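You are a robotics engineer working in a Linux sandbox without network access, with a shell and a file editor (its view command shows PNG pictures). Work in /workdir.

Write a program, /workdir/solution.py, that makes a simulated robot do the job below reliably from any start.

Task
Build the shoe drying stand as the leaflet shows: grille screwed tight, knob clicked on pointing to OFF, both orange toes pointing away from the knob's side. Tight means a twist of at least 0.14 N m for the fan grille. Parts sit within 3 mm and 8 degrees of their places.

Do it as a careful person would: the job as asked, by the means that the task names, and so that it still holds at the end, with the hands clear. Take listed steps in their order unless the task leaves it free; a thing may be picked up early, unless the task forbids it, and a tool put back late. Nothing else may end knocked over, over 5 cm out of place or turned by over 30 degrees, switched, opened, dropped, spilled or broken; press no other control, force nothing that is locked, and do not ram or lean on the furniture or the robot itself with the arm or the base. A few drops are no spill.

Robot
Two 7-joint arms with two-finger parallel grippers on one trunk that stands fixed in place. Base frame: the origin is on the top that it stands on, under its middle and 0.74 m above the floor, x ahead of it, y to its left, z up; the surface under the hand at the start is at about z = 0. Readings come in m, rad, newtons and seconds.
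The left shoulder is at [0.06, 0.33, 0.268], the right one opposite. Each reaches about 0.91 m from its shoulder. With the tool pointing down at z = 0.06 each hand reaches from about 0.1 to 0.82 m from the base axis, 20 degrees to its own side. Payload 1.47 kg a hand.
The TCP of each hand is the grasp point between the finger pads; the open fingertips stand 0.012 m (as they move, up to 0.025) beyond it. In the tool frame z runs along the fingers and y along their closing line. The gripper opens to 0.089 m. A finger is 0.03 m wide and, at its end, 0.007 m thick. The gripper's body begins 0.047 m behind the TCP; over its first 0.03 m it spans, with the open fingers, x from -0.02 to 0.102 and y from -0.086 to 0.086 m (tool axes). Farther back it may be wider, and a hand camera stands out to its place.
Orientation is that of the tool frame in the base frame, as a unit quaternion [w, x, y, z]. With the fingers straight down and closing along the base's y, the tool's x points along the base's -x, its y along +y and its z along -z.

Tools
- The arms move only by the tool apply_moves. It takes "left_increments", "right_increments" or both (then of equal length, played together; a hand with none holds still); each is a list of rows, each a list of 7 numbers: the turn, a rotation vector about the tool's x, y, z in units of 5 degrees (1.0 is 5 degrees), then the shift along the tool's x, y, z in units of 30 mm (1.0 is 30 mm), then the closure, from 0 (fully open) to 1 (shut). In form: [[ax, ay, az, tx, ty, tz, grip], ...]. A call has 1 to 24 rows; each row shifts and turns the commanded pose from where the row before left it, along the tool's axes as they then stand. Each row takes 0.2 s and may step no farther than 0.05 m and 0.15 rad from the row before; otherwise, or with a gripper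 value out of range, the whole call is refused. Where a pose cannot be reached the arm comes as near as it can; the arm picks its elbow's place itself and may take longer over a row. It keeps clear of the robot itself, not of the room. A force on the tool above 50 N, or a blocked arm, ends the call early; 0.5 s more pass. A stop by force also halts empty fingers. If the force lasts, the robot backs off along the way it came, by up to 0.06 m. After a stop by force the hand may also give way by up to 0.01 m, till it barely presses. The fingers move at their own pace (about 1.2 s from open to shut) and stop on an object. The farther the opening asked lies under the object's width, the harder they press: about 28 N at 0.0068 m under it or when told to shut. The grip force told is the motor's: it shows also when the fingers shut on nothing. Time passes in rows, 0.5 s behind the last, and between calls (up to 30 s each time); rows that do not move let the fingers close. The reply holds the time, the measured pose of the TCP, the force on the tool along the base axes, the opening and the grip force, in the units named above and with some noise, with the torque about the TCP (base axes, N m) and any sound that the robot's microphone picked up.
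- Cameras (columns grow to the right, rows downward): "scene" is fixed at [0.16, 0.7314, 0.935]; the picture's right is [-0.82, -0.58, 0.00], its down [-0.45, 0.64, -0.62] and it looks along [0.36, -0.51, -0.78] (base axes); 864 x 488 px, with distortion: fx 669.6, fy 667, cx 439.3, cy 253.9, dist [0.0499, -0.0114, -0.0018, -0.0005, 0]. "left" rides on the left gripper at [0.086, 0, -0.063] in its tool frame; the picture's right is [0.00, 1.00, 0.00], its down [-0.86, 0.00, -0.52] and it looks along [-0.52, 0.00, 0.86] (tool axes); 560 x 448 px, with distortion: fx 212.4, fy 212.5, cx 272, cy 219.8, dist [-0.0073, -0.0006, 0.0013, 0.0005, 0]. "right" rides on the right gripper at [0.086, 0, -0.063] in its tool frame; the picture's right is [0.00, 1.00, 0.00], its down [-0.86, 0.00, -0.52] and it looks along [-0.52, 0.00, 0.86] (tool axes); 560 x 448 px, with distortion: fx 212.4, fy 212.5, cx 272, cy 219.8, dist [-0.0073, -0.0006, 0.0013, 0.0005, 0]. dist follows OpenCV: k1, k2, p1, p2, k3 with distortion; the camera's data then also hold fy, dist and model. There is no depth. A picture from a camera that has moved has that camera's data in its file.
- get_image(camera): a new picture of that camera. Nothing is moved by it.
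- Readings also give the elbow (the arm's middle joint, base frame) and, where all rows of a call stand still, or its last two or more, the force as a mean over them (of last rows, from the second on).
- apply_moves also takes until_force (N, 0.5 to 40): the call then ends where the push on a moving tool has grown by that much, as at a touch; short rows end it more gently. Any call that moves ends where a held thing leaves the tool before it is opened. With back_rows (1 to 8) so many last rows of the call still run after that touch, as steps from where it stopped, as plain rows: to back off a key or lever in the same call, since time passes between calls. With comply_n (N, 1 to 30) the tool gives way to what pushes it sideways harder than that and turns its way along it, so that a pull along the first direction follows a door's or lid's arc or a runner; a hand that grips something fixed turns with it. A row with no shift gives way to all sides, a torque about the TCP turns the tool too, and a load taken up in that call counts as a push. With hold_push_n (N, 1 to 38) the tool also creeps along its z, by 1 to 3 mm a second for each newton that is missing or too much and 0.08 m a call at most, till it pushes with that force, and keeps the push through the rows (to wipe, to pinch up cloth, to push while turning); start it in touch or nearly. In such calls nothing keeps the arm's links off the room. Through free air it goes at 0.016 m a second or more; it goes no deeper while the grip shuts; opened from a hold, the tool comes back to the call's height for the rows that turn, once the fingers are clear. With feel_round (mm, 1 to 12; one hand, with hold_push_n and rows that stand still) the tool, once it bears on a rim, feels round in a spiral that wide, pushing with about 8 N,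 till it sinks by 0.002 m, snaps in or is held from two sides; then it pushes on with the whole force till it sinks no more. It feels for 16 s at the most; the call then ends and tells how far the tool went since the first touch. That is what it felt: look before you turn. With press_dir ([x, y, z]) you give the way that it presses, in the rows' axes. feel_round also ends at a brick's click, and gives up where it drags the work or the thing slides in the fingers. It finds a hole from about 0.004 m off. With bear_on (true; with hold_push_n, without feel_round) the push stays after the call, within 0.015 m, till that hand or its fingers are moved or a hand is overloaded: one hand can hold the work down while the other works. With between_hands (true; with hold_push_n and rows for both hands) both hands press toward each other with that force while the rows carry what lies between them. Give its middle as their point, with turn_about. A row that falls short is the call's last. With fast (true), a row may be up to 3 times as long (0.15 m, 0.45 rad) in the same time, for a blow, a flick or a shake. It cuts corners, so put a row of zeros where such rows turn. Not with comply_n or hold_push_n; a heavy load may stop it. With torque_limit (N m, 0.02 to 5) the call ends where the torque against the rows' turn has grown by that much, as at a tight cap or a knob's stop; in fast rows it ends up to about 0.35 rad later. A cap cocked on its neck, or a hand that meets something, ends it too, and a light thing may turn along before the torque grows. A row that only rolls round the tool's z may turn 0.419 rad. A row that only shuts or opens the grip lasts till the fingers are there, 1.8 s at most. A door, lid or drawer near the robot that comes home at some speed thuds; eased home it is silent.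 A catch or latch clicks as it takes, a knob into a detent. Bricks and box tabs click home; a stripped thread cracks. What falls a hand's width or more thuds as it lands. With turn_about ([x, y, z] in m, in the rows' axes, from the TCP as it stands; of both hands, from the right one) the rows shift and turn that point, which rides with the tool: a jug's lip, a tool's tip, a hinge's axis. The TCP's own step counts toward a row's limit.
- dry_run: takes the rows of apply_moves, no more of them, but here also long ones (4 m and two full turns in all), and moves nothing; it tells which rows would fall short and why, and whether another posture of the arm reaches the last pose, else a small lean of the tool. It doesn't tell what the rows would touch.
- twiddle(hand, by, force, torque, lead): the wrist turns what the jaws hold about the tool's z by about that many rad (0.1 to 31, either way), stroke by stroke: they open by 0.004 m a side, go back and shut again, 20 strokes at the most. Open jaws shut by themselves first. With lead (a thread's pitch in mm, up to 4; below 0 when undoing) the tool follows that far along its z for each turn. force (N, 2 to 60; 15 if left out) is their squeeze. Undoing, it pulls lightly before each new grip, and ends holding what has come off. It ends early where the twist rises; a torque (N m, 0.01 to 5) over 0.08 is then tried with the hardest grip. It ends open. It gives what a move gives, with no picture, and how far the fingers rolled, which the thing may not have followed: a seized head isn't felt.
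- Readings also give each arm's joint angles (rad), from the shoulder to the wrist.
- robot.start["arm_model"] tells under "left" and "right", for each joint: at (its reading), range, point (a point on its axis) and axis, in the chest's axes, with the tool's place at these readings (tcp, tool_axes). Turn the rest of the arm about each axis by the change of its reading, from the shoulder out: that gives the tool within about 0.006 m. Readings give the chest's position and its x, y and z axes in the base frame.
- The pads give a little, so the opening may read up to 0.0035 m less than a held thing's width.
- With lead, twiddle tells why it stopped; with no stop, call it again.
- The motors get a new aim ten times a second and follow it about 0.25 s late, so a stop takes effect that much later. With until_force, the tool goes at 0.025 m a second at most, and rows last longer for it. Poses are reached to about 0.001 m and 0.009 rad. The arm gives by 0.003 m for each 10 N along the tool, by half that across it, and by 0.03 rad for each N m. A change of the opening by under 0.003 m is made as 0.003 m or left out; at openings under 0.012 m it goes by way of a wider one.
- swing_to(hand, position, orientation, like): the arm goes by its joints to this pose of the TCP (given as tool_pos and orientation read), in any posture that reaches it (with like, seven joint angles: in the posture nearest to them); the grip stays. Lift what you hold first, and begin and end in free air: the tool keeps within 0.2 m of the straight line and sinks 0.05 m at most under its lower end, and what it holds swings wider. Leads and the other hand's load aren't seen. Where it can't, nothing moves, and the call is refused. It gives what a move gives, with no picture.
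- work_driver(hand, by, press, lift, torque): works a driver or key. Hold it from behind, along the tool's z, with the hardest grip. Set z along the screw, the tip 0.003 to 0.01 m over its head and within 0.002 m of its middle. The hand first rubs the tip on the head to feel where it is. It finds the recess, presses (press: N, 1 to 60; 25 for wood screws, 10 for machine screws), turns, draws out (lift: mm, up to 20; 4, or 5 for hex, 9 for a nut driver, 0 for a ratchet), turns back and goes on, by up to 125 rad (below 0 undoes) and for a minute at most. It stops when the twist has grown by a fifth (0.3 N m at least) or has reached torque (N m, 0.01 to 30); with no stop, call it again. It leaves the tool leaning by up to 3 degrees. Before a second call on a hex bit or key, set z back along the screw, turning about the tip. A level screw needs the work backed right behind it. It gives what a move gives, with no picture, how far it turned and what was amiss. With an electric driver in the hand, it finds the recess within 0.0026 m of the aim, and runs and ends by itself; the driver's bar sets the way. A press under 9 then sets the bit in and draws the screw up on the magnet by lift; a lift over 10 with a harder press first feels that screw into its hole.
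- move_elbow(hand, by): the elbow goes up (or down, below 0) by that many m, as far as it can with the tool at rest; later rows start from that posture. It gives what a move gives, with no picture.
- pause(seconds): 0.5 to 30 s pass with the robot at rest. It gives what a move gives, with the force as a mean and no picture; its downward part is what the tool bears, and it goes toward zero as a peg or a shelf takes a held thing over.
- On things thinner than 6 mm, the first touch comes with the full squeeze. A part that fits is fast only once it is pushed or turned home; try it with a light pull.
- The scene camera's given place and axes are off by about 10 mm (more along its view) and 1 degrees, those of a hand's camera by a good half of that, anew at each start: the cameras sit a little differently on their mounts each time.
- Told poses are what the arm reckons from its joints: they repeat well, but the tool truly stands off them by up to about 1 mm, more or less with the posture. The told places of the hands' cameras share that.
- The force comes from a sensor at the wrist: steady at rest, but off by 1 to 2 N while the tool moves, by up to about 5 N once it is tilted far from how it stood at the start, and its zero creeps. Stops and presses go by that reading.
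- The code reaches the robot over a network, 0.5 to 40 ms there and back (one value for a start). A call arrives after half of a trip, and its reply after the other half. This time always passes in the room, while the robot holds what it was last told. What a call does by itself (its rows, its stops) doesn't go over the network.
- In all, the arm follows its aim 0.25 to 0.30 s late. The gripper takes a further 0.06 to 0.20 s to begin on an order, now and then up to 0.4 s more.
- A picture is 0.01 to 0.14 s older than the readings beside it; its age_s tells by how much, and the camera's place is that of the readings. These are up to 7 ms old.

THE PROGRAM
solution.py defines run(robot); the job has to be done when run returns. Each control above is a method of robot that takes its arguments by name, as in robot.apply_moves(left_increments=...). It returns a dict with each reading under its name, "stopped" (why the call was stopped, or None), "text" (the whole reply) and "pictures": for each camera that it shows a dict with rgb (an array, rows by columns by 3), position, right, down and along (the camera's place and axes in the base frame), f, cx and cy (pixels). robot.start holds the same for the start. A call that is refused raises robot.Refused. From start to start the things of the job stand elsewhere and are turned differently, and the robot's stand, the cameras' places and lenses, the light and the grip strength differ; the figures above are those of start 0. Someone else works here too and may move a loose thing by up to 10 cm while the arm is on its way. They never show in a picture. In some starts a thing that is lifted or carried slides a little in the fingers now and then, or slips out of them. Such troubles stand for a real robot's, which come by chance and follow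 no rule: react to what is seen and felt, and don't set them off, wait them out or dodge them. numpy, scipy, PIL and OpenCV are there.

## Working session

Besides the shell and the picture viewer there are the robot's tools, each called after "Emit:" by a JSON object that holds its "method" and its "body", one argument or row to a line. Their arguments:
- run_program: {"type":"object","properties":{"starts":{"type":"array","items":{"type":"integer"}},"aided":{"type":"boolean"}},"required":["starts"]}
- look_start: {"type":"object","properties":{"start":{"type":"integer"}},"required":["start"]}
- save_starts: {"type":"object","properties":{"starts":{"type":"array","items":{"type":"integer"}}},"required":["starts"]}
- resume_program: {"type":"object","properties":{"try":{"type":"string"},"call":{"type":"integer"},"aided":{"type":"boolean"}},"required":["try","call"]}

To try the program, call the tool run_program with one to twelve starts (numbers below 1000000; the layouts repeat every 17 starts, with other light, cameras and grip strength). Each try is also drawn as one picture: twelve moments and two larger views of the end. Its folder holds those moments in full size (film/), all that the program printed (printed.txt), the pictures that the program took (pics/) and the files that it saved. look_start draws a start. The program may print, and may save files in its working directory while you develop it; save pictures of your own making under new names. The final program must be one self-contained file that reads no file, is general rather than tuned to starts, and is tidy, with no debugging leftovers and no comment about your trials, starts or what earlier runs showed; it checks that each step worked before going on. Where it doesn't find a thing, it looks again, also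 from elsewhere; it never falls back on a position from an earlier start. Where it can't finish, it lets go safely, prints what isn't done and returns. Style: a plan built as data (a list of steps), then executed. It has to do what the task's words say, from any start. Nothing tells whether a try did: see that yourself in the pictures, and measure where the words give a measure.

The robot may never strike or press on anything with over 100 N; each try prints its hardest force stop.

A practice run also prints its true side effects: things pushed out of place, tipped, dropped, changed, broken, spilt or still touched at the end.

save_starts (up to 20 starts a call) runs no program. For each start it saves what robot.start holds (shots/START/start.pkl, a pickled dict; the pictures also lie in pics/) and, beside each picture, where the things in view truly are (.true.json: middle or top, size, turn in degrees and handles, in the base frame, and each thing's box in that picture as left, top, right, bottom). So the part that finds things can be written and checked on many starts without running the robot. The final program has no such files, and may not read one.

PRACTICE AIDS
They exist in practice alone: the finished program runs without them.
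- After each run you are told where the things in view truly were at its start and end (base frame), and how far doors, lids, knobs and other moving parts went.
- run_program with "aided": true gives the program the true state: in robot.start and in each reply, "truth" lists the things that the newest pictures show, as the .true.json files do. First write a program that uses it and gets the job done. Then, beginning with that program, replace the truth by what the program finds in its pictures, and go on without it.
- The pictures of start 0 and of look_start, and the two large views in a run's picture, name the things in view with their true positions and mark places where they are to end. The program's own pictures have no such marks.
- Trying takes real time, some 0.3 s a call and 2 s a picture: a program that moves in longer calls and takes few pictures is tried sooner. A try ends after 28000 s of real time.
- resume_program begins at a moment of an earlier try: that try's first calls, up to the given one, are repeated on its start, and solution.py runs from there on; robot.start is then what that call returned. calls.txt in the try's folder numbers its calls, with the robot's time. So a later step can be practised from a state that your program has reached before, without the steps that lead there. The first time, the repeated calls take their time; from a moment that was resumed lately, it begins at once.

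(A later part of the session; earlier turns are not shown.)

```bash
cd /workdir && cat src/g_watch.py src/h_build.py
```

```text
# ---------------------------------------------------------------- keeping track of things

LEEWAY = 0.008          # by how much a thing seen from aside may seem to have moved
IN_SEAT = np.array([0.001, 0.001, 0.01, 0, 0, 0.4])
SURVEY = [(0.40, -25, 0.34, -150), (0.40, -15, 0.34, -90), (0.38, -15, 0.34, -10), (0.40, -35, 0.34, 60),
          (0.44, -35, 0.34, 145), (0.56, -35, 0.33, 100), (0.56, -30, 0.33, -140)]     # for the left arm
PARKED, AHEAD, AT_REST = (0.3, 65, 0.36), (0.46, -10, 0.38), (0.3, 5, 0.4)


class Watcher:
    """Moves the arms about, takes pictures and keeps the scene up to date."""

    def __init__(self, robot):
        readings = dict(robot.start)
        self.arms = [Arm(robot, hand, readings) for hand in HANDS]
        self.cameras = {arm: Camera() for arm in self.arms}
        self.scene = Scene(self.arms)
        self.troubles = Trouble, robot.Refused
        self.hold = None        # how a thing is held just now
        self.suspect = None     # a place that has to be looked at before the work goes on
        self.vouched = set()    # things that one picture missed, but that were then found unmoved

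    def way(self, arm, start, goal, hold):
        cloud = hold.cloud if hold else arm.cloud(arm.opening)
        legs = route(arm, start, goal, cloud, Relief(self.scene.obstacles(hold and hold.thing)))
        if legs is None:
            raise Trouble(f"no free way for the {arm.hand} arm")
        return legs

    def steer(self, arm, goal, may_unwind=True):
        """Go to a polar pose. If the shoulder comes to its end on the way, go back, unwind and set out anew."""
        for leg in self.way(arm, arm.here, goal, self.hold if self.hold and self.hold.arm is arm else None):
            start = arm.here
            try:
                arm.follow(leg)
            except Trouble as trouble:
                if not (may_unwind and abs(arm.joints[0]) > 3 and "fell short" in str(trouble)):
                    raise
                arm.follow(arm.leg(arm.here, start))
                self.unwind(arm)
                return self.steer(arm, goal, may_unwind=False)

    @staticmethod
    def station(arm, radius, azimuth, height):
        return np.array([radius, arm.side * azimuth, height, 0, 0, np.clip(arm.here[ROLL], -120, 120)])

    def unwind(self, arm):
        """Go up high, and there swing into the plain posture."""
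        with contextlib.suppress(*self.troubles):
            self.steer(arm, arm.within_reach(arm.here, AHEAD[HEIGHT] - arm.here[HEIGHT]), may_unwind=False)
            if arm.joints[5] > 0.2:
                self.steer(arm, self.station(arm, *AHEAD), may_unwind=False)
        tallest = max(part.top for part in self.scene.parts if not (self.hold and self.hold.thing is part))
        with contextlib.suppress(*self.troubles):
            if arm.here[HEIGHT] > tallest + (0.125 if self.hold else 0.07):
                arm.swing(self.station(arm, *AHEAD))

    def park(self, arm):
        if gap(arm.pose, arm.poses(self.station(arm, *PARKED)))[0] > 0.02:
            if arm.wound_up:
                self.unwind(arm)
            self.steer(arm, self.station(arm, *PARKED))

    def make_room_for(self, arm):
        """Park the other arm, and give this one a posture from which it can go anywhere."""
        for other in self.arms:
            if other is not arm:
                self.park(other)
        if arm.wound_up or arm.drawn_back:
            self.unwind(arm)

    def look(self, arm):
        return View(arm.command("get_image", camera=arm.hand)["pictures"][arm.hand], arm, self.cameras[arm])

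    def look_from(self, arm, stations):
        """A picture from each station, or from as near to it as the arm gets."""
        self.make_room_for(arm)
        views = []
        for station in stations:
            with contextlib.suppress(Trouble):
                self.steer(arm, station)
            views.append(self.look(arm))
        return views

    def look_at(self, place, height=0.2):
        """Pictures of a place from all round."""
        arm = min(self.arms, key=lambda arm: upright_at(arm, place)[RADIUS])
        rolls = np.array([-135, -45, 45, 135]) * (1 if arm.here[ROLL] < 0 else -1)
        stations = upright_at(arm, place * [1, 1, 0] + [0, 0, height]) + np.outer(rolls, np.eye(6)[ROLL])
        stations[:, [RADIUS, AZIMUTH]] = stations[:, [RADIUS, AZIMUTH]].clip([0.28, -80], [1, 80])
        relief = Relief(self.scene.obstacles())
        for _ in range(7):
            cramped = relief.margins_kept(arm, stations, arm.cloud(arm.opening)) < len(MARGINS)
            stations = arm.within_reach(stations, 0.025 * cramped)
        return self.look_from(arm, stations)

    def survey(self):
        """Pictures of the whole table with both cameras."""
        views = []
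        for arm in self.arms:
            new = self.look_from(arm, [np.array([radius, arm.side * azimuth, height, 0, 0, arm.side * roll])
                                       for radius, azimuth, height, roll in SURVEY])
            self.cameras[arm].table_colour = np.median([view.rgb[:220:4, ::4] for view in new], axis=(0, 1, 2))
            views += new
        return views

    def refit(self, thing, start, views, others, close):
        """The pose fitted from a start, and the share of the edges borne out, or None if too few of them show.
        The base's long sides fit even when it is shifted, so from close by its deck's fittings are judged too."""
        pieces = self.scene.assembly() if thing is self.scene.base else [thing]
        body = [Thing(piece.kind, start @ inverse(thing.pose) @ piece.pose) for piece in pieces]
        fit(body, views, body + others, (8, 6, 4, 3, 2) if views else (), pivot=shift(*body[0].middle))
        results = []
        for above, allowance in [(-np.inf, 0), ((DECK + 4) * MM, 0.1)][:2 if thing is self.scene.base and close else 1]:
            shares, counts = np.transpose([support(piece, views, body + others, above) for piece in body])
            if counts.sum() > 10 + 40 * len(views):
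                results.append(shares @ counts / counts.sum() + allowance)
        return body[0].pose, min(results, default=None)

    def review(self, things, views, leeway=0.0):
        """Fit the things anew where the pictures show them well, but ignore shifts within the leeway.
        Those that are not there count as lost."""
        scene, close = self.scene, len(views) == 1
        for thing in things:
            others = scene.known(thing, *scene.seated.values()) if thing is scene.base else scene.known(thing)
            shown = best_views(thing, views, others, 5)
            pose, share = self.refit(thing, thing.pose, shown, others, close)
            if share is None:
                continue
            if share < 0.5:
                trial, (offsets, blurs) = Thing(thing.kind, thing.pose), shifts_to_try(thing, shown, 0.1)
                slide(trial, shown, blurs, others, offsets)
                other_pose, other_share = self.refit(thing, trial.pose, shown, others, close)
                if (other_share or 0) > share + 0.15:
                    pose, share = other_pose, other_share
            moved = gap(thing.pose, pose)[0]
            if share < (0.42 if thing.lost else 0.27) or (close and moved > 0.012):
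                thing.lost = thing.lost or thing not in self.vouched
            elif moved >= leeway or thing.lost:
                scene.move(thing, pose)

    def review_near(self, place, view, aim=None):
        """Make sure that all round a place still stands as it is known; the thing aimed at is located anew."""
        near = [part for part in self.scene.loose
                if apart(part.middle, place) < 0.16 and not (self.hold and self.hold.thing is part)]
        if beside(self.scene.base.pose, place) < 0.12:
            near.insert(0, self.scene.base)
        for thing in near:
            self.review([thing], [view], leeway=0 if thing is aim else LEEWAY)
        self.insist_on(near)

    def insist_on(self, things):
        for thing in things:
            if thing.lost:
                self.suspect = thing.middle
                raise Trouble(f"the {thing.kind.name} is not where it was")

    def find_base(self, views, calibrate):
        seed = Volume(views, [], WORK_AREA, 0.008).likely_poses(BASE, 1)[0][1]
        trial = settle(Thing(BASE, seed), views, [])[0]
        fit([trial], views, [], (12, 10, 8, 6, 4), calibrate=calibrate)
        trial = settle(trial, views, [])[0]
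        fit([trial], views, [], (6, 4, 3, 2.5), calibrate=calibrate)
        if support(trial, views, [])[0] > 0.35:
            self.scene.move(self.scene.base, trial.pose)

    def find_standing(self, kinds, views):
        for kind in kinds:
            lost = [thing for thing in self.scene.lost if thing.kind is kind]
            for thing, found in zip(lost, search(kind, len(lost), views, self.scene.known()) if lost else []):
                self.scene.move(thing, found.pose)

    def find_seated(self, views):
        """Note the parts that have ended up in a seat after all."""
        scene = self.scene
        for seat, part in itertools.product(SEATS, scene.parts):
            free = seat not in scene.seated and part not in scene.seated.values() and seat.kind is part.kind
            near = part.upright and apart(part.pose[:3, 3], seat.pose(scene.base)[:3, 3]) < 0.01
            if free and near and (seat.on is None or seat.on in scene.seated):
                before = part.pose, part.lost
                if self.gauge(part, seat, views) < (seat.proud + 3) * MM:
                    scene.seated[seat] = part
                else:
                    part.pose, part.lost = before

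    def get_bearings(self):
        """Find everything for the first time, and learn from it how the cameras sit on the hands."""
        scene, views = self.scene, self.survey()
        self.find_base(views, calibrate=True)
        if scene.base.lost:
            raise Trouble("the base is not to be seen")
        for _ in range(2):
            self.find_standing([LEAFLET, *PARTS], views)
            fit(scene.known(scene.leaflet), views, scene.known(), (3, 2.5, 2), calibrate=True)
        scene.map_table(views)

    def update_base(self, views):
        self.review([self.scene.base], views, LEEWAY)
        if self.scene.base.lost:
            self.find_base(views, calibrate=False)
        self.find_standing([LEAFLET], views)
        return not self.scene.base.lost

    def update(self, place):
        """Bring the scene round a place up to date from close pictures; tell which parts have turned up."""
        scene, doubted, found = self.scene, {thing: thing.pose for thing in self.scene.lost}, []
        views = self.look_at(place)
        if self.update_base(views):
            self.review([part for part in scene.loose if apart(part.middle, place) < 0.25], views, LEEWAY)
            self.find_seated(views)
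            for part in scene.parts:
                pose = Rummage(part.kind, views, scene).find(part) if part.lost else None
                if pose is not None:
                    scene.move(part, pose)
                    found.append(part)
                    self.find_seated(views)
        self.vouched |= {thing for thing, pose in doubted.items()
                         if not thing.lost and gap(pose, thing.pose)[0] < 0.004}
        return found

    def examine(self, place):
        """Look round a place; what turns up far to the side of it is looked at again from close by."""
        for part in self.update(place):
            if part in self.scene.loose and apart(part.middle, place) > 0.15:
                part.lost = True
                self.update(part.middle)

    def likely_places(self):
        """Where to look for what is lost: where a survey shows something unaccounted for, then all over."""
        views = self.survey()
        if self.update_base(views):
            for part in self.scene.parts:
                places = Rummage(part.kind, views, self.scene).patches() if part.lost else []
                yield from (place for place in places if part.lost)
        yield from block((0.2, 0.45, 0.7), (0.4, 0.13, -0.13, -0.4), [0])

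    def take_stock(self):
        """Know where everything is, looking first where the last trouble arose."""
        scene = self.scene
        if scene.table is None:
            self.get_bearings()
        if self.suspect is not None:
            for part in scene.loose:
                part.lost = np.linalg.norm(part.middle - self.suspect) < 0.01
            self.examine(self.suspect)
            self.suspect = None
        places = self.likely_places()
        while scene.lost:
            place = next(places, None)
            if place is None:
                raise Trouble(f"the {scene.lost[0].kind.name} is not to be seen")
            self.examine(place)

    def gauge(self, part, seat, views):
        """Find how a part sits in its seat; tell by how much it stands too high, or inf if it is not rightly in."""
        home, others = seat.pose(self.scene.base), self.scene.known(part)
        lowest = home @ turn("z", heading(inverse(home) @ part.pose))
        trials = [Thing(part.kind, shift(z=height * MM) @ lowest) for height in np.linspace(0, seat.entry, 4)]
        for trial in trials:
            fit([trial], views, others, (6, 5, 4, 3, 3, 2), doubt=IN_SEAT)
        shares = [support(trial, views, others)[0] for trial in trials]
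        part.pose, part.lost = trials[np.argmax(shares)].pose, max(shares) < 0.3
        error = inverse(home) @ part.pose
        askew = not part.kind.round and abs(wrap(heading(error), part.kind.period)) > 20
        return np.inf if part.lost or askew or np.hypot(*error[:2, 3]) > 0.004 else error[2, 3]


# ---------------------------------------------------------------- the work

IN_FINGERS = np.array([0.0005, 0, 0.01, 0, 0.3, 0])
ASIDE = [(0, 0), (-1.5, 0), (1.5, 0), (0, 1.5), (0, -1.5), (-3, 0), (3, 0)]      # mm, across the tool
TIGHT = 0.22            # N m, with a margin over what the task asks


class Builder(Watcher):
    """The steps of the job. Each does only what is still missing, so that it can be run again after trouble."""

    def __init__(self, robot):
        super().__init__(robot)
        self.planner = Planner(self.arms, self.scene)

    def rehearse(self, hold, move):
        """Make sure by a dry run that the arm gets to the hold, and on to the end of the move."""
        arm, legs, start = hold.arm, [], hold.arm.here
        for stage, load in [(hold, None), (move, hold)][:2 if move else 1]:
            with self.planner.trying(arm, stage.tool):
                legs += [*self.way(arm, start, stage.hover, load), arm.polar(stage.tool)[None]]
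                if not arm.could_follow(legs):
                    raise Trouble(f"the {arm.hand} arm would be in the robot's own way")
            start = arm.within_reach(arm.polar(stage.tool), 0.02)

    def approach(self, hold, move=None):
        """Look at a thing from just above, and go down to it."""
< truncated lines 296-398 >
...=4)
        arm.go(shift(*offset) @ arm.pose, 0.004, until_force=15, hold_push_n=4,
               press_dir=(DOWN @ arm.pose[:3, :3]).tolist())
        part.pose = shift(*(arm.pose - move.hold.tool)[:2, 3]) @ part.pose
        self.suspect = part.middle
        arm.rise(2 * HOVER)
        arm.set_opening(0.05)
        self.take_stock()

    def restage(self, part, keep_clear=()):
        """Bring a part to a better place. If it can't be taken, draw it out, or else move a neighbour."""
        room = Thing(ROOM_TO_WORK, shift(*part.middle[:2]))
        distances = {other: apart(other.middle, part.middle) for other in self.scene.loose}
        for candidate in sorted((other for other in distances if distances[other] < 0.18), key=distances.get):
            move = self.planner.restaging(candidate, keep_clear if candidate is part else [*keep_clear, room])
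            if move:
                self.take(move.hold, move)
                return self.set_down(move)
            move = self.planner.nudging(part) if candidate is part and (part.top < 0.03 or not part.upright) else None
            if move:
                return self.nudge(move)
        self.suspect = part.middle
        self.planner.shunned.clear()
        raise Trouble(f"there is no way to take the {part.kind.name}")

    @staticmethod
    def start_thread(arm):
        """Turn the held part clockwise under a light push, so that its thread takes."""
        arm.play([[0, 0, 2, 0, 0, 0, 1]] * 8, hold_push_n=6, comply_n=3, torque_limit=TIGHT)
        arm.stand(5, hold_push_n=2, comply_n=2)

    def sink(self, arm, tool, seat):
        """Lower the held part into its seat and push it down; tell whether it went in."""
        def height():
            return (arm.pose - tool)[2, 3] / MM

        def on_rim():
            return height() > seat.entry - 3

        for above in (12, 4):
            arm.lower(shift(z=(seat.entry + above) * MM) @ tool)
        arm.go(shift(z=(seat.proud - 1) * MM) @ tool, 0.002, until_force=6)
        if seat is GRILLE_SEAT and height() < seat.entry + 4:
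            self.start_thread(arm)
            return True
        if seat is not GRILLE_SEAT:
            if on_rim():
                arm.push(12, 8)
            if on_rim() and not seat.on:
                arm.stand(3, hold_push_n=14, feel_round=4)
            for force in (14, 21):
                if not on_rim() and (force == 14 or height() > seat.proud + 1.5):
                    arm.push(force, 7 + round(max(height(), 0) / 1.5))
        if height() < max(seat.proud + 4, seat.entry - 6):
            return True
        arm.rise((seat.entry + 15 - height()) * MM)
        return False

    def insert(self, move):
        """Bring the held part to its seat and put it in, trying a little aside if it meets the rim."""
        arm, part, seat, scene = self.hold.arm, self.hold.thing, move.seat, self.scene
        view = self.carry(move)
        move.goal = seat.pose(scene.base) @ turn("z", move.angle)
        if seat.on:
            below = scene.seated[seat.on]
            below.pose = seat.on.pose(scene.base)
            fit([below], [view], scene.known(below), (4, 3, 2), doubt=np.array([0.001, 0.001, 0, 0, 0, 0]))
            move.goal[:2, 3] = below.pose[:2, 3]
        for each in self.arms:
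            each.sounds = ""
        with self.planner.trying(arm, move.tool):
            if not any(self.sink(arm, move.tool @ shift(x * MM, y * MM), seat) for x, y in ASIDE):
                raise Trouble(f"the {seat.name} does not go in")
        felt = (arm.pose - move.tool)[2, 3] / MM
        self.let_go(self.hold.width + (0.006 if seat is FAN_SEAT else 0.012))
        view = self.look(arm)
        self.review([scene.base], [view])
        seen = self.gauge(part, seat, [view]) / MM
        height = np.clip(felt, seen - 3, seen)      # a picture from above tells heights only roughly
        if seat.proud + 2.5 < height < seat.entry - 4:
            height = self.press(part, seat) / MM
        if height > seat.proud + 5:
            raise Trouble(f"the {seat.name} does not sit rightly")
        scene.seated[seat], self.suspect = part, None

    def press(self, part, seat):
        """Press a part down with the shut fingertips, ever harder; tell by how much it then stands too high."""
        holds = self.planner.pressings(part, part.pose[:3, 3], leans=[0])
        if not holds:
            raise Trouble(f"there is no way to press on the {part.kind.name}")
        arm = holds[0].arm
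        self.approach(holds[0])
        arm.go(shift(z=-0.012) @ arm.pose, 0.002, until_force=4)
        for force in (22, 30, 38):
            if "snap" not in arm.sounds:
                arm.stand(14, hold_push_n=force, comply_n=4)
        if seat is KNOB_SEAT and "snap" not in arm.sounds:
            arm.go(shift(z=-0.002) @ arm.pose)      # the arm's give makes a few newtons more of this
        arm.go(shift(z=2 * HOVER) @ arm.pose)
        arm.set_opening(0.05)
        return self.gauge(part, seat, [self.look(arm)])

    @contextlib.contextmanager
    def gripping(self, part):
        """Hold a part that stays in its seat."""
        holds = self.planner.holds(part, Relief(self.scene.obstacles(part)), plain=True)
        if not holds:
            raise Trouble(f"there is no way to get at the {part.kind.name}")
        hold = holds[0]
        self.take(hold)
        try:
            yield hold.arm
        finally:
            self.hold = None
            hold.arm.set_opening(hold.opening)
        hold.arm.rise(0.04)

    def confirm(self, seat, height):
        """A seated part that was gauged has to be mounted anew if it is no longer in."""
        self.suspect = None
        if height > (seat.proud + 5) * MM:
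            self.suspect = self.scene.seated[seat].middle
            self.scene.unseat(seat)
            raise Trouble(f"the {seat.name} does not sit rightly")

    # The steps

    def free_hands(self):
        """After trouble, set down what is still held."""
        if self.hold is None:
            return
        hold, arm, thing = self.hold, self.hold.arm, self.hold.thing
        if thing is self.scene.base or hold.slipped:
            arm.set_opening(hold.opening)
            self.hold, thing.lost, self.suspect = None, True, arm.pose[:3, 3]
            return
        thing.pose = arm.pose @ hold.grip
        hold.tool = arm.pose
        obstacles = self.scene.obstacles(thing)
        spots = self.planner.spots(thing, obstacles)
        for rest in thing.kind.rests:
            for _, pose in fit_for([hold], rest):
                for move in self.planner.puttings(hold, pose, spots, Relief(obstacles)):
                    return self.set_down(move)
        raise Trouble(f"there is no place for the {thing.kind.name}")

    def draw_base_near(self):
        base = self.scene.base
        for _ in range(20):
            if GRILLE_SEAT in self.scene.seated or self.planner.seats_in_reach(np.zeros((1, 3)))[0] > 0.008:
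                return
            offset, in_lane = self.planner.lane()
            if in_lane:
                self.restage(in_lane[0], [Thing(BASE, shift(*offset * share) @ base.pose) for share in (0.5, 1)])
                continue
            length = np.linalg.norm(offset)
            move = self.planner.dragging(offset * min(length + 0.008, 0.1) / length)
            if move is None:
                raise Trouble("there is no way to draw the base near")
            self.drag(move)
        raise Trouble("the base is not within reach")

    def drag(self, move):
        arm, base = move.hold.arm, self.scene.base
        offset = (move.goal - base.pose)[:3, 3]
        self.take(move.hold)
        arm.go(shift(*offset) @ arm.pose, 0.006, until_force=35)
        self.scene.move(base, shift(*((arm.pose @ move.hold.grip) - base.pose)[:2, 3]) @ base.pose)
        arm.set_opening(FULL_OPENING)
        self.hold = None
        arm.rise(0.1)
        view = self.look(arm)
        self.scene.move(base, settle(base, [view], self.scene.known(base))[0].pose)
        self.review_near(base.middle, view, aim=base)
        self.suspect = None

    def lay_out(self):
        """Fetch the parts that will be hard to get at once the stand has grown."""
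        scene = self.scene
        for part in [] if scene.seated else scene.loose:
            seats = [seat for seat in SEATS if seat.kind is part.kind]
            built = [Thing(seat.kind, seat.pose(scene.base)) for seat in SEATS[:SEATS.index(seats[-1])]]
            move = self.planner.mounting(part, seats[-1:], scene.obstacles(*scene.loose) + built) or (
                self.planner.mounting(part, seats[:-1], scene.obstacles(*scene.loose) + [
                    thing for thing in built if thing.kind is not part.kind]))
            if move is None or move.hold.cost > 1.5:
                self.restage(part)

    def mount(self, *seats):
        for count in itertools.count():
            waiting = [seat for seat in seats if seat not in self.scene.seated]
            if not waiting:
                return
            if count > 6 * len(seats):
                raise Trouble(f"the {waiting[0].name} can't be brought to its seat")
            parts = [part for part in self.scene.loose if part.kind is waiting[0].kind]
            moves = [self.planner.mounting(part, waiting, self.scene.obstacles(part)) for part in parts]
            if any(moves):
                move = min(filter(None, moves), key=lambda move: move.cost)
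                self.take(move.hold, move)
                self.insert(move)
            else:
                self.restage(parts[0])

    def screw_tight(self, seat):
        if seat in self.scene.fastened:
            return
        part = self.scene.seated[seat]
        with self.gripping(part) as arm:
            self.start_thread(arm)
            replies = (arm.command("twiddle", hand=arm.hand, by=15, force=20, torque=TIGHT, lead=3) for _ in range(2))
            tight = any("torque" in (reply["stopped"] or "") for reply in replies)
        height = self.gauge(part, seat, [self.look(arm)])
        self.confirm(seat, height)
        if not tight or height > 0.003:
            raise Trouble(f"the {seat.name} is not screwed down")
        self.scene.fastened.add(seat)

    def point_to_off(self, seat):
        part = self.scene.seated[seat]

        def error():
            return heading(inverse(seat.pose(self.scene.base)) @ part.pose)

        for _ in range(4):
            if abs(error()) < 3.5:
                return
            with self.gripping(part) as arm:
                arm.go(part.pose @ turn("z", -error()) @ inverse(part.pose) @ arm.pose, torque_limit=0.3)
                part.pose = part.pose @ turn("z", -error())
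            self.confirm(seat, self.gauge(part, seat, [self.look(arm)]))
        raise Trouble(f"the {seat.name} does not point to OFF")

    def click_home(self, seat):
        def clicked():
            return seat in self.scene.fastened or any("snap" in arm.sounds for arm in self.arms)

        if not clicked():
            self.confirm(seat, self.press(self.scene.seated[seat], seat))
        if not clicked():
            raise Trouble(f"the {seat.name} has not clicked home")
        self.scene.fastened.add(seat)

    def inspect(self):
        """Look at the stand from all round to see that what is only plugged in is still there.
        Each stack is judged by its top, since that hides how high the parts under it stand."""
        scene = self.scene
        views = self.look_at(scene.base.middle, height=0.3)
        self.review([scene.base], views)
        self.insist_on([scene.base])
        for seat in reversed(SEATS[SEATS.index(FILTER_SEAT):]):
            part, covered = scene.seated[seat], any(other.on is seat for other in scene.seated)
            if not covered and self.gauge(part, seat, views) > seat.entry / 2 * MM:
                self.suspect = part.middle
                scene.unseat(seat)
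        if len(scene.seated) < len(SEATS):
            raise Trouble("a part is no longer in its seat")

    def stand_clear(self):
        for arm in self.arms:
            self.park(arm)
        for arm in self.arms:
            with contextlib.suppress(*self.troubles):
                self.steer(arm, self.station(arm, *AT_REST))

    def withdraw(self):
        """Give up: set down what is held, if need be right below, and take the hands away."""
            self.free_hands()
        with contextlib.suppress(*self.troubles):
            if self.hold:
                arm = self.hold.arm
                arm.go(shift(z=-arm.pose[2, 3]) @ arm.pose, until_force=3)
                self.let_go(self.hold.opening)
        for arm in self.arms:
            with contextlib.suppress(*self.troubles):
                self.park(arm)


@dataclass
class Step:
    aim: str
    action: callable
    seats: list = ()


PLAN = [
    Step("have both hands free", Builder.free_hands),
    Step("find the base and all parts", Builder.take_stock),
    Step("have the base within reach", Builder.draw_base_near),
    Step("lay out the parts that are hard to get at", Builder.lay_out),
    Step("put the fan wheel on its pin", Builder.mount, [FAN_SEAT]),
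    Step("set the grille on the housing", Builder.mount, [GRILLE_SEAT]),
    Step("screw the grille tight", Builder.screw_tight, [GRILLE_SEAT]),
    Step("set the knob on its shaft", Builder.mount, [KNOB_SEAT]),
    Step("point the knob to OFF", Builder.point_to_off, [KNOB_SEAT]),
    Step("click the knob on", Builder.click_home, [KNOB_SEAT]),
    Step("see that the knob still points to OFF", Builder.point_to_off, [KNOB_SEAT]),
    Step("put the filter in its slot", Builder.mount, [FILTER_SEAT]),
    Step("put the long ducts on the base", Builder.mount, REAR_SEATS + FRONT_SEATS),
    Step("put the short ducts on the rear long ducts", Builder.mount, SHORT_SEATS),
    Step("put the nozzles on the short ducts, toes away from the knob's side", Builder.mount, NOZZLE_SEATS),
    Step("put the paddles on the front long ducts", Builder.mount, PADDLE_SEATS),
    Step("check the stand", Builder.inspect),
    Step("take the hands away", Builder.stand_clear),
]
TRIES_PER_STEP = 8


def run(robot):
    builder, setbacks, number = Builder(robot), collections.Counter(), 0
    while number < len(PLAN):
        step = PLAN[number]
        try:
            step.action(builder, *step.seats)
            number += 1
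        except Exception as trouble:        # a failed check, a refused call or a fit that broke down
            print(f"Trouble at '{step.aim}': {trouble}")
            progress = number, len(builder.scene.seated)
            setbacks[progress] += 1
            if setbacks[progress] >= TRIES_PER_STEP:
                builder.withdraw()
                print("Not done:", "; ".join(step.aim for step in PLAN[number:]))
                return
            number = 0
    print("The stand is built.")
```

```bash
cd /workdir && sed -n 26,135p src/h_build.py
```

```text
    def approach(self, hold, move=None):
        """Look at a thing from just above, and go down to it."""
        arm, thing, planned = hold.arm, hold.thing, hold.thing.pose
        self.make_room_for(arm)
        self.rehearse(hold, move)
        with self.planner.trying(arm, hold.tool):
            self.suspect = thing.middle
            self.steer(arm, hold.hover)
            arm.set_opening(hold.opening)
            self.review_near(hold.tool[:3, 3], self.look(arm),
                             aim=self.scene.base if thing in self.scene.seated.values() else thing)
            if thing.upright and not thing.kind.period:
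                tool = shift(*(thing.pose - planned)[:3, 3]) @ hold.tool
            else:
                tool = thing.pose @ inverse(planned) @ hold.tool
            if gap(tool, hold.tool)[0] > LEEWAY:
                raise Trouble(f"the {thing.kind.name} has moved")
            arm.lower(tool)

    def take(self, hold, move=None):
        """Grip a thing and see how it sits between the fingers."""
        arm, thing = hold.arm, hold.thing
        self.approach(hold, move)
        with self.planner.trying(arm, hold.tool):
            arm.set_opening(0)
            if hold.slipped or arm.opening > hold.opening - 0.01:
                arm.set_opening(hold.opening)
                raise Trouble(f"the fingers did not shut rightly on the {thing.kind.name}")
        self.hold = hold
        if arm.opening > hold.width + 0.004:        # held by its corners, it has not turned
            hold.grip = inverse(arm.pose) @ thing.pose
        elif thing.upright and thing is not self.scene.base:
            squared = inverse(thing.pose) @ arm.pose @ hold.grip
            thing.pose = thing.pose @ shift(*squared[:2, 3]) @ turn("z", 0 if thing.kind.round else heading(squared))
            expected = thing.pose
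            fit([thing], [self.look(arm)], self.scene.known(thing), (5, 3, 2),
                doubt=np.array([0.002, 0.002, 0, 0, 0, 0.1 * (thing.kind is KNOB)]))
            thing.pose = blend(expected, thing.pose, 0.5)
            hold.grip = inverse(arm.pose) @ thing.pose

    def regauge(self, view):
        """See whether the held part has slid in the fingers."""
        hold, arm, part = self.hold, self.hold.arm, self.hold.thing
        part.pose = arm.pose @ hold.grip
        trials = [Thing(part.kind, shift(z=-depth) @ part.pose) for depth in np.arange(0, 0.031, 0.003)]
        for trial in trials:
            fit([trial], [view], [], (8, 6, 4, 3, 3, 2), pivot=arm.pose @ shift(z=0.014),
                doubt=IN_FINGERS + [0, 0, 0, 0, 0, 0.4 * (part.kind is KNOB)])
        slid = max(trials, key=lambda trial: support(trial, [view], [])[0] - 4 * gap(trial.pose, part.pose)[0])
        before, after = (view.project(apply(thing.pose, part.kind.shape.points))[0] for thing in (part, slid))
        gain = support(slid, [view], [])[0] - support(part, [view], [])[0]
        if np.linalg.norm(after - before, axis=1).mean() > 1.5 and gain > 0.1:
            part.pose, hold.grip = slid.pose, inverse(arm.pose) @ slid.pose

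    def lift(self):
        """Lift the held part a little; one that turns out to be fast is let go."""
        try:
            self.hold.arm.rise(0.02, until_force=9)
        except Trouble as trouble:
            if "force" in str(trouble):
                self.let_go(self.hold.opening)
            raise

    def carry(self, move):
        """Bring the held part over its goal, and look at both."""
        hold, arm = self.hold, self.hold.arm
        self.lift()
        self.steer(arm, move.hover)
        if hold.slipped:
            raise Trouble(f"the {hold.thing.kind.name} slipped out")
        view = self.look(arm)
        self.regauge(view)
        with self.planner.trying(arm, move.tool):
            self.review_near(move.goal[:3, 3], view, aim=move.seat and self.scene.base)
        return view

    def let_go(self, opening):
        arm, part = self.hold.arm, self.hold.thing
        part.pose = arm.pose @ self.hold.grip
        arm.set_opening(opening)
        self.hold, self.suspect, self.vouched = None, part.middle, set()
        arm.rise(part.top - apply(arm.pose, arm.cloud(opening))[:, 2].min() + HOVER)

    def set_down(self, move):
        """Stand the held part on the table."""
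        arm, part = self.hold.arm, self.hold.thing
        turned_over = (self.hold.tool @ self.hold.grip)[2, 2] < 0.98
        self.carry(move)
        if not arm.go(shift(z=0.008) @ move.tool, 0.01, until_force=6)["stopped"]:
            arm.go(shift(z=-0.004) @ move.tool, 0.002, until_force=3)
        self.let_go(self.hold.opening)
        part.pose = shift(*(part.pose - move.goal)[:2, 3]) @ move.goal
        self.suspect = part.middle
        if turned_over:
            self.take_stock()
        else:
            self.review_near(part.middle, self.look(arm), aim=part)
        self.suspect = None

    def nudge(self, move):
        """Draw a part along under the shut fingertips, and see where it has got to."""
        arm, part = move.hold.arm, move.hold.thing
        offset = (move.goal - part.pose)[:3, 3]
        self.approach(move.hold)
        arm.go(shift(z=part.middle[2] - part.top - 0.008) @ arm.pose, 0.003, until_force=4)
        arm.go(shift(*offset) @ arm.pose, 0.004, until_force=15, hold_push_n=4,
               press_dir=(DOWN @ arm.pose[:3, :3]).tolist())
        part.pose = shift(*(arm.pose - move.hold.tool)[:2, 3]) @ part.pose
        self.suspect = part.middle
```

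```bash
cd /workdir && cat src/b_kit.py src/e_rummage.py
```

```text
# ---------------------------------------------------------------- the kit (sizes in mm)

@dataclass(eq=False)
class Kind:
    """A kind of thing. Its frame has its origin under the middle of its foot."""
    name: str
    shape: Shape
    colour: str = None
    period: int = 360       # the turn after which it is the same again; 0 if it is round
    pinches: tuple = ()     # (closing axes, point between the pads, width); the first is the one for mounting
    topples: tuple = ()     # turns into the other poses in which it can lie, the easiest to right first
    spots: tuple = ()       # (point, colour) where it shows another colour

    @property
    def round(self):
        return self.pinches[0][0] == "round"

    def turns(self):
        """The turns about its axis after which it has the same outline."""
        return np.array([turn("z", angle) for angle in range(0, 360, 3 if self.round else self.period)])

    def rests(self):
        """Its poses on a level top, the upright one first."""
        turns = [np.eye(4)] + [turn(*topple) for topple in self.topples]
        return [shift(z=-apply(pose, np.vstack(self.shape.solids))[:, 2].min()) @ pose for pose in turns]


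@dataclass(eq=False)
class Thing:
    kind: Kind
    pose: np.ndarray
    lost: bool = False

    @property
    def middle(self):
        return apply(self.pose, self.kind.shape.middle)

    @property
    def top(self):
        return apply(self.pose, self.kind.shape.points)[:, 2].max()

    @property
    def upright(self):
        return self.pose[2, 2] > 0.98


@dataclass(eq=False)
class Seat:
    """Where a part belongs, in the base's frame."""
    name: str
    kind: Kind
    place: tuple
    entry: float            # how far above its place the part meets the seat
    proud: float = 0        # how far above its place it stands till it is screwed or clicked home
    on: "Seat" = None

    def pose(self, base):
        return base.pose @ shift(*np.array(self.place) * MM)


DECK = 52
REAR, FRONT = [(-62, 46), (62, 46)], [(-130, -40), (130, -40)]
HOUSING, SLOT, SHAFT = (0, -32), (-72, -36), (70, -45)


def base_shape():
    solids = [prism(160, 80, 7, 0, DECK, 4), drum(27, DECK, 78, HOUSING), prism(9.9, 28.8, 1, DECK, 72.7, 0.3, SLOT),
              drum(3, DECK, 63.7, SHAFT, 12)] + [prism(13, 13, 4, DECK, 68.6, 2.2, at) for at in REAR + FRONT]
    marks = [(outline(9.6, 9.6, 2, 68.6, at), 1) for at in REAR + FRONT]
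    marks += [(circle(23.2, 78, HOUSING), 1), (circle(2.5, 74.4, HOUSING, 12), -1), (circle(2.7, 63.7, SHAFT, 12), -1),
              (outline(9.9, 28.8, 0.3, 72.7, SLOT, 2), -1), (outline(7.9, 26.8, 0.3, 72.7, SLOT, 2), 1)]
    return Shape(solids, marks)


def duct_shape(body):
    spigot = np.vstack([outline(13.4, 13.4, 4.5, body), outline(13.4, 13.4, 4.5, body + 14.3),
                        outline(11.6, 11.6, 2.7, body + 16.8)])
    return Shape([prism(17.1, 17.1, 5, 0, body, 0.1), spigot], [(outline(9.6, 9.6, 3, body + 16.8), 1)])


def nozzle_shape():
    toe = [(-17, 26), (16.6, 26), (45.6, 46.5), (40.8, 58.2), (-6.1, 57.8), (-16.2, 45.1)]
    return Shape([prism(17.2, 17.2, 5.5, 0, 26, 0.7), slab(toe, 17, 1.9, "x")],
                 [(outline(11, 1.5, 0.2, 58.4, (0, 5.5 + 8 * i), 2), 1) for i in range(4)])


def both_faces(across, up, half, axis):
    """A dark upright rectangle on two opposite faces."""
    loop = np.array([(half, across[i], up[j]) for i, j in [(0, 0), (1, 0), (1, 1), (0, 1)]], float)
    return [(apply(turn("z", angle + (90 if axis == "y" else 0)), loop), 1) for angle in (0, 180)]


def paddle_shape():
    edge = [(15.7, 26), (25.5, 50.2), (18, 73.5), (9.6, 80)]
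    blade = slab(edge + [(-x, z) for x, z in edge[::-1]], 8, 1.6, "y")
    slots = [mark for x in (-10, 0, 10) for mark in both_faces((x - 1.5, x + 1.5), (41.5, 66.5), 8, "y")]
    return Shape([prism(17, 17, 5.5, 0, 24.4, 0.7), blade], slots)


def bore(radius):
    """A dark hole in the underside. It is all that tells the two ends of some parts apart, so it counts thrice."""
    return [(circle(radius, 0, steps=12)[::-1], 1)] * 3


def fan_shape():
    return Shape([drum(21.9, 0, 1.4), drum(20.2, 1.4, 14), drum(7.1, 14, 34.2)],
                 [(circle(3.1, 34.2, steps=12), 1), (circle(7.1, 34.2), -1), *bore(3.1)])


def grille_shape():
    rings = [(circle(26.5 - 3 * i, 22.3), (-1) ** i) for i in range(6)]
    return Shape([drum(30.1, 0, 22.2)], rings + [(circle(27, 0)[::-1], 1)])


def knob_shape():
    pointer = outline(1.3, 4.8, 0.1, 18.35, (0, 7.3), 2), -1
    return Shape([np.vstack([drum(14, 0, 16.9), circle(12.9, 18)])], [pointer, *bore(3.3)])


def filter_shape():
    return Shape([prism(6, 25.3, 2, 0, 46, 1.5)], both_faces((-20.4, 20.4), (13.6, 32.3), 6, "x"))


def leaflet_shape():
    lean = turn("x", 62)
    sheet = apply(lean, block((-210, 210), (0, 300), (-2, 0)))
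    return Shape([sheet], [(apply(lean, outline(64, 32, 0.1, 0, (100, 44), 2)), 1)])


def fingertip(opening):
    """How far the fingertips stand beyond the TCP."""
    return np.sqrt(55 ** 2 - (opening / 2 - 9) ** 2) - 30


@functools.lru_cache(maxsize=None)
def hand_shape(opening):
    """The gripper with its linkage and wrist, in the tool's frame."""
    y, tip = opening / 2, fingertip(opening)
    solids = [block((-20, 20), (-56, 56), (-47, -150)), block((-60, 38), (-45, 45), (-100, -160)),
              drum(46, -290, -160, steps=12)]
    for side in (1, -1):
        solids += [block((-15, 15), (side * y, side * (y + 7)), (tip, tip - 10)),
                   block((-16, 16), (side * y, side * (y + 13)), (tip - 7, tip - 42)),
                   np.vstack([block((-12, 12), (side * (y + 1), side * (y + 18)), (tip - 38,)),
                              block((-12, 12), (side * (y + 26),), (tip - 50,)),
                              block((-12, 12), (side * 10, side * (y + 42)), (tip - 70, tip - 78))])]
    return Shape(solids)


def duct(name, body, colour, *more_pinches):
    return Kind(name, duct_shape(body), colour, 90,
                pinches=[("xy", (0, 0, body - 12), 34), ("xy", (0, 0, 16), 34), *more_pinches],
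                topples=[("x", 90), ("x", 180)], spots=[((0, 0, body + 16), "black")])


BASE = Kind("base", base_shape(), "black", pinches=[("round", (*HOUSING, 68), 53)])
BARE_DECK = Kind("deck", Shape([block((-154, 154), (-74, 74), (DECK - 1, DECK))]))
FITTINGS = Kind("fittings on the deck", Shape([solid / MM for solid in BASE.shape.solids[1:]]))
LEAFLET = Kind("leaflet", leaflet_shape(), spots=[
    (apply(turn("x", 62), (x, y, 0)), colour) for x, y, colour in
    [(75, 68, "orange"), (125, 68, "orange"), (49, 28, "blue"), (152, 28, "blue"), (50, 58, "black"),
     (100, 60, "black"), (150, 58, "black"), (15, 45, "light"), (185, 45, "light"), (150, 92, "light")]])
WALL = Kind("wall behind the leaflet", Shape([block((-1500, 1500), (275, 700), (0, 900))]))
ROOM_TO_WORK = Kind("room to work", Shape([drum(140, 0, 10, steps=16)]))
COLUMN = Kind("column of the robot", Shape([drum(65, 0, 900, steps=16)]))

FAN = Kind("fan wheel", fan_shape(), "pale", 0, pinches=[("round", (0, 0, 33), 14), ("round", (0, 0, 14), 41)],
           topples=[("x", 90), ("x", 127)], spots=[((4, 0, 34), "white"), ((-4, 0, 34), "white")])
GRILLE = Kind("grille", grille_shape(), "grey", 0, topples=[("x", 90), ("x", 180)],
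              pinches=[("round", (0, 0, 17), 60), ("round", (0, 0, 7), 60), ("z", (0, 0, 11), 22)])
KNOB = Kind("knob", knob_shape(), "orange", topples=[("x", 90), ("x", 180)],
            pinches=[("round", (0, 0, 16), 28), ("round", (0, 0, 5), 28), ("z", (0, 0, 9), 18)])
FILTER = Kind("filter", filter_shape(), "green", 180, topples=[("y", 90), ("x", 90)],
              pinches=[("x", (0, 0, 38), 12), ("y", (0, 0, 32), 50), ("z", (0, 0, 23), 46)])
LONG_DUCT = duct("long duct", 80, "grey")
SHORT_DUCT = duct("short duct", 55, "white", ("z", (0, 0, 36), 72))
NOZZLE = Kind("nozzle", nozzle_shape(), "orange",
              pinches=[("x", (0, 3, 37), 34), ("y", (0, 14, 45), 62), ("y", (0, 0, 12), 34)],
              topples=[("x", -58.4), ("x", 92.4), ("y", 90), ("y", -90), ("x", 128.5), ("x", 180)])
PADDLE = Kind("paddle", paddle_shape(), "blue", 180,
              pinches=[("y", (0, 0, 57), 16), ("x", (0, 0, 48), 50), ("xy", (0, 0, 12), 34)],
              topples=[("x", 99.5), ("y", 80.5), ("x", 180)])
PARTS = {NOZZLE: 2, PADDLE: 2, FILTER: 1, KNOB: 1, LONG_DUCT: 4, GRILLE: 1, SHORT_DUCT: 2, FAN: 1}

FAN_SEAT = Seat("fan wheel", FAN, (*HOUSING, DECK), entry=24)
GRILLE_SEAT = Seat("grille", GRILLE, (*HOUSING, 71), entry=7, proud=6)
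KNOB_SEAT = Seat("knob", KNOB, (*SHAFT, DECK), entry=13, proud=1.2)
FILTER_SEAT = Seat("filter", FILTER, (*SLOT, DECK), entry=21)
REAR_SEATS = [Seat("rear long duct", LONG_DUCT, (*at, DECK), entry=16) for at in REAR]
FRONT_SEATS = [Seat("front long duct", LONG_DUCT, (*at, DECK), entry=16) for at in FRONT]
SHORT_SEATS = [Seat("short duct", SHORT_DUCT, (*seat.place[:2], DECK + 80), entry=16, on=seat) for seat in REAR_SEATS]
NOZZLE_SEATS = [Seat("nozzle", NOZZLE, (*seat.place[:2], DECK + 135), entry=16, on=seat) for seat in SHORT_SEATS]
PADDLE_SEATS = [Seat("paddle", PADDLE, (*seat.place[:2], DECK + 80), entry=16, on=seat) for seat in FRONT_SEATS]
SEATS = [FAN_SEAT, GRILLE_SEAT, KNOB_SEAT, FILTER_SEAT,
         *REAR_SEATS, *FRONT_SEATS, *SHORT_SEATS, *NOZZLE_SEATS, *PADDLE_SEATS]


# ---------------------------------------------------------------- finding a part that has fallen

def disc(radius):
    return cv2.getStructuringElement(cv2.MORPH_ELLIPSE, (2 * radius + 1,) * 2)


def come_to_rest(thing):
    """The thing put just into one of its rests on the table or the deck, if it is that near to one; else None."""
    for rest, level in itertools.product(thing.kind.rests, (0, DECK * MM)):
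        pose = max(shift(z=level) @ rest @ thing.kind.turns, key=lambda pose: pose[2, :3] @ thing.pose[2, :3])
        pose = turn("z", heading(thing.pose @ inverse(pose))) @ pose
        offset = thing.middle - apply(pose, thing.kind.shape.middle)
        if pose[2, :3] @ thing.pose[2, :3] > 0.98 and abs(offset[2]) < 0.01:
            return Thing(thing.kind, shift(*offset[:2]) @ pose)
    return None


class Rummage(Volume):
    """The search for a part that may lie anyhow, on the table, on the base or against something."""

    def __init__(self, kind, views, scene):
        self.kind, self.known, self.table = kind, scene.known(), scene.table
        super().__init__(views, self.known, WORK_AREA, 0.004)
        self.ground = Relief(self.known).heights[..., 0]
        colour = "pale" if kind.colour in ("grey", "white") else kind.colour
        self.decks = {view: self.paint_deck(view, scene.base.pose, scene.known(scene.base), colour) for view in views}
        self.colour = np.dstack([self.layer(height, colour) for height in np.arange(0, 0.2, self.cell)])

    @staticmethod
    def paint_deck(view, base_pose, others, colour):
        """The glossy deck is as pale as some parts, so on it these are told by their edges."""
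        deck = 1 - view.uncovered([Thing(BARE_DECK, base_pose)])
        bare = view.uncovered([Thing(FITTINGS, base_pose), *others])
        slopes = cv2.morphologyEx(cv2.GaussianBlur(view.channels[..., 0], (0, 0), 1), cv2.MORPH_GRADIENT, disc(1))
        edgy = cv2.erode(cv2.dilate((slopes > 14) & cv2.erode(deck & bare, disc(4)), disc(24)), disc(18))
        shown = edgy if colour == "pale" else view.colours[colour] & view.uncovered(others)
        return deck * view.uncovered([other for other in others if other.top > 0.1]) * (1 + shown)

    def paint(self, view, mask, height, colour):
        return np.maximum(super().paint(view, mask, height, colour), self.decks[view] * (height > DECK * MM))

    def patches(self):
        """The places near the cameras where most of the part's colour is left over."""
        places = np.moveaxis(np.indices(self.counts), 0, -1) * self.cell + self.corner
        above = np.arange(self.colour.shape[2]) * self.cell - self.ground[cell_of(places)][..., None]
        scores = (ndimage.gaussian_filter(self.colour, 2.5) * (abs(above - 0.01) < 0.035)).max(2)
        eyes = np.array([view.pose[:2, 3] for view in self.views])
        near = (np.linalg.norm(places[:, :, None] - eyes, axis=3) < 0.3).sum(2) > 1
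        remoteness = ((places - eyes.mean(0)) ** 2).sum(2) / (25 * eyes.var(0).sum() + 0.02)
        scores *= near * self.table[cell_of(places)] / (1 + remoteness)
        return [np.r_[places[at], 0] for at in summits(scores, 4, 12) if scores[at] > 0.3]

    def lay(self, rotation, place):
        """The part turned so and laid near a place on whatever is there, and how well the colours fit it.
        A place above the table is taken as it is."""
        shape = self.kind.shape
        if place[2] > 0:
            return Thing(self.kind, frame(rotation, place) @ shift(*-shape.middle)), 1.0
        outer = (shape.cloud[::4] - shape.middle) @ rotation.T
        outer -= 0.004 * unit(outer)
        places = place + block(range(-11, 12), range(-11, 12), [0]) * self.cell
        places[:, 2] = (self.ground[cell_of(places[:, None] + outer)] - outer[:, 2]).max(1)
        inner = places[:, None] + (shape.inner - shape.middle) @ rotation.T - [*self.corner, 0]
        scores = ndimage.map_coordinates(self.colour, inner.T / self.cell, order=0).mean(0)
        return Thing(self.kind, frame(rotation, places[scores.argmax()]) @ shift(*-shape.middle)), scores.max()

    def merit(self, thing, views):
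        """How clearly more of its edges are borne out than would be by chance; less if it is sunk or afloat."""
        share, count = support(thing, views, self.known)
        points = apply(thing.pose, self.kind.shape.inner)
        depths = np.min([other.kind.shape.distance(apply(inverse(other.pose), points)) for other in self.known], axis=0)
        depths = np.minimum(depths, points[:, 2])
        return (share - 0.3 - (depths < 0).mean() / 2 - 10 * max(depths.min() - 0.012, 0)) * np.sqrt(count)

    def explain(self, place):
        """The poses that might account for a patch, each with its merit."""
        kind = self.kind
        tilts = kind.rests + [turn("x", tilt) @ turn("z", angle) for tilt in range(15, 180, 15)
                              for angle in np.arange(0, kind.period or 1, 18 / np.sin(np.radians(tilt)))]
        laid = [self.lay((turn("z", yaw) @ tilt)[:3, :3], place) for tilt in tilts for yaw in range(0, 360, 15)]
        likeliest, best = max(laid, key=lambda entry: entry[1])
        views = best_views(likeliest, self.views, self.known, 4)
        if len(views) < 2:
            return
        blurs = [max(1, round(0.003 / view.pixel_size(likeliest.middle))) for view in views]
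        offsets = block(range(-3, 4), range(-3, 4), (-1, 0, 1)) * 0.003
        near = [other for other in self.known if np.linalg.norm(other.middle - place) < other.kind.shape.radius + 0.12]
        scores = np.reshape([slide(trial, views, blurs, near, offsets) if score > 0.65 * best else 0
                             for trial, score in laid], (len(tilts), -1))
        scores *= scores == ndimage.maximum_filter1d(scores + 0, 5, mode="wrap")
        for row in range(len(kind.rests)):
            scores[row, np.argsort(scores[row])[-2:]] *= 10
        for index in np.argsort(-scores.ravel())[:min(2 * len(kind.rests) + 10, np.count_nonzero(scores))]:
            trial = laid[index][0]
            rough = come_to_rest(trial)
            fit([trial], views, near, (8, 6, 5, 4, 3, 2.5), doubt=ANYHOW, pivot=shift(*trial.middle))
            yield 0.8 * self.merit(trial, views), trial
            for resting in filter(None, [rough, come_to_rest(trial)]):
                fit([resting], views, near, (6, 4, 3, 2.5))
                yield self.merit(resting, views), resting

    def find(self, part):
        """The pose that a part most likely has now, or None if it is not to be seen."""
        unmoved = Thing(part.kind, part.pose)
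        views = best_views(unmoved, self.views, self.known, 4)
        fit([unmoved], views, self.known, (6, 4, 3, 2.5))
        findings = [(2.2, None), (1.3 * self.merit(unmoved, views), unmoved)]
        for number, place in enumerate(self.patches() + [part.middle] * bool(part.middle[2] > DECK * MM)):
            if number == 0 or max(merit for merit, _ in findings) < 5:
                findings += self.explain(place)
        found = max(findings, key=lambda finding: finding[0])[1]
        return found and found.pose
```

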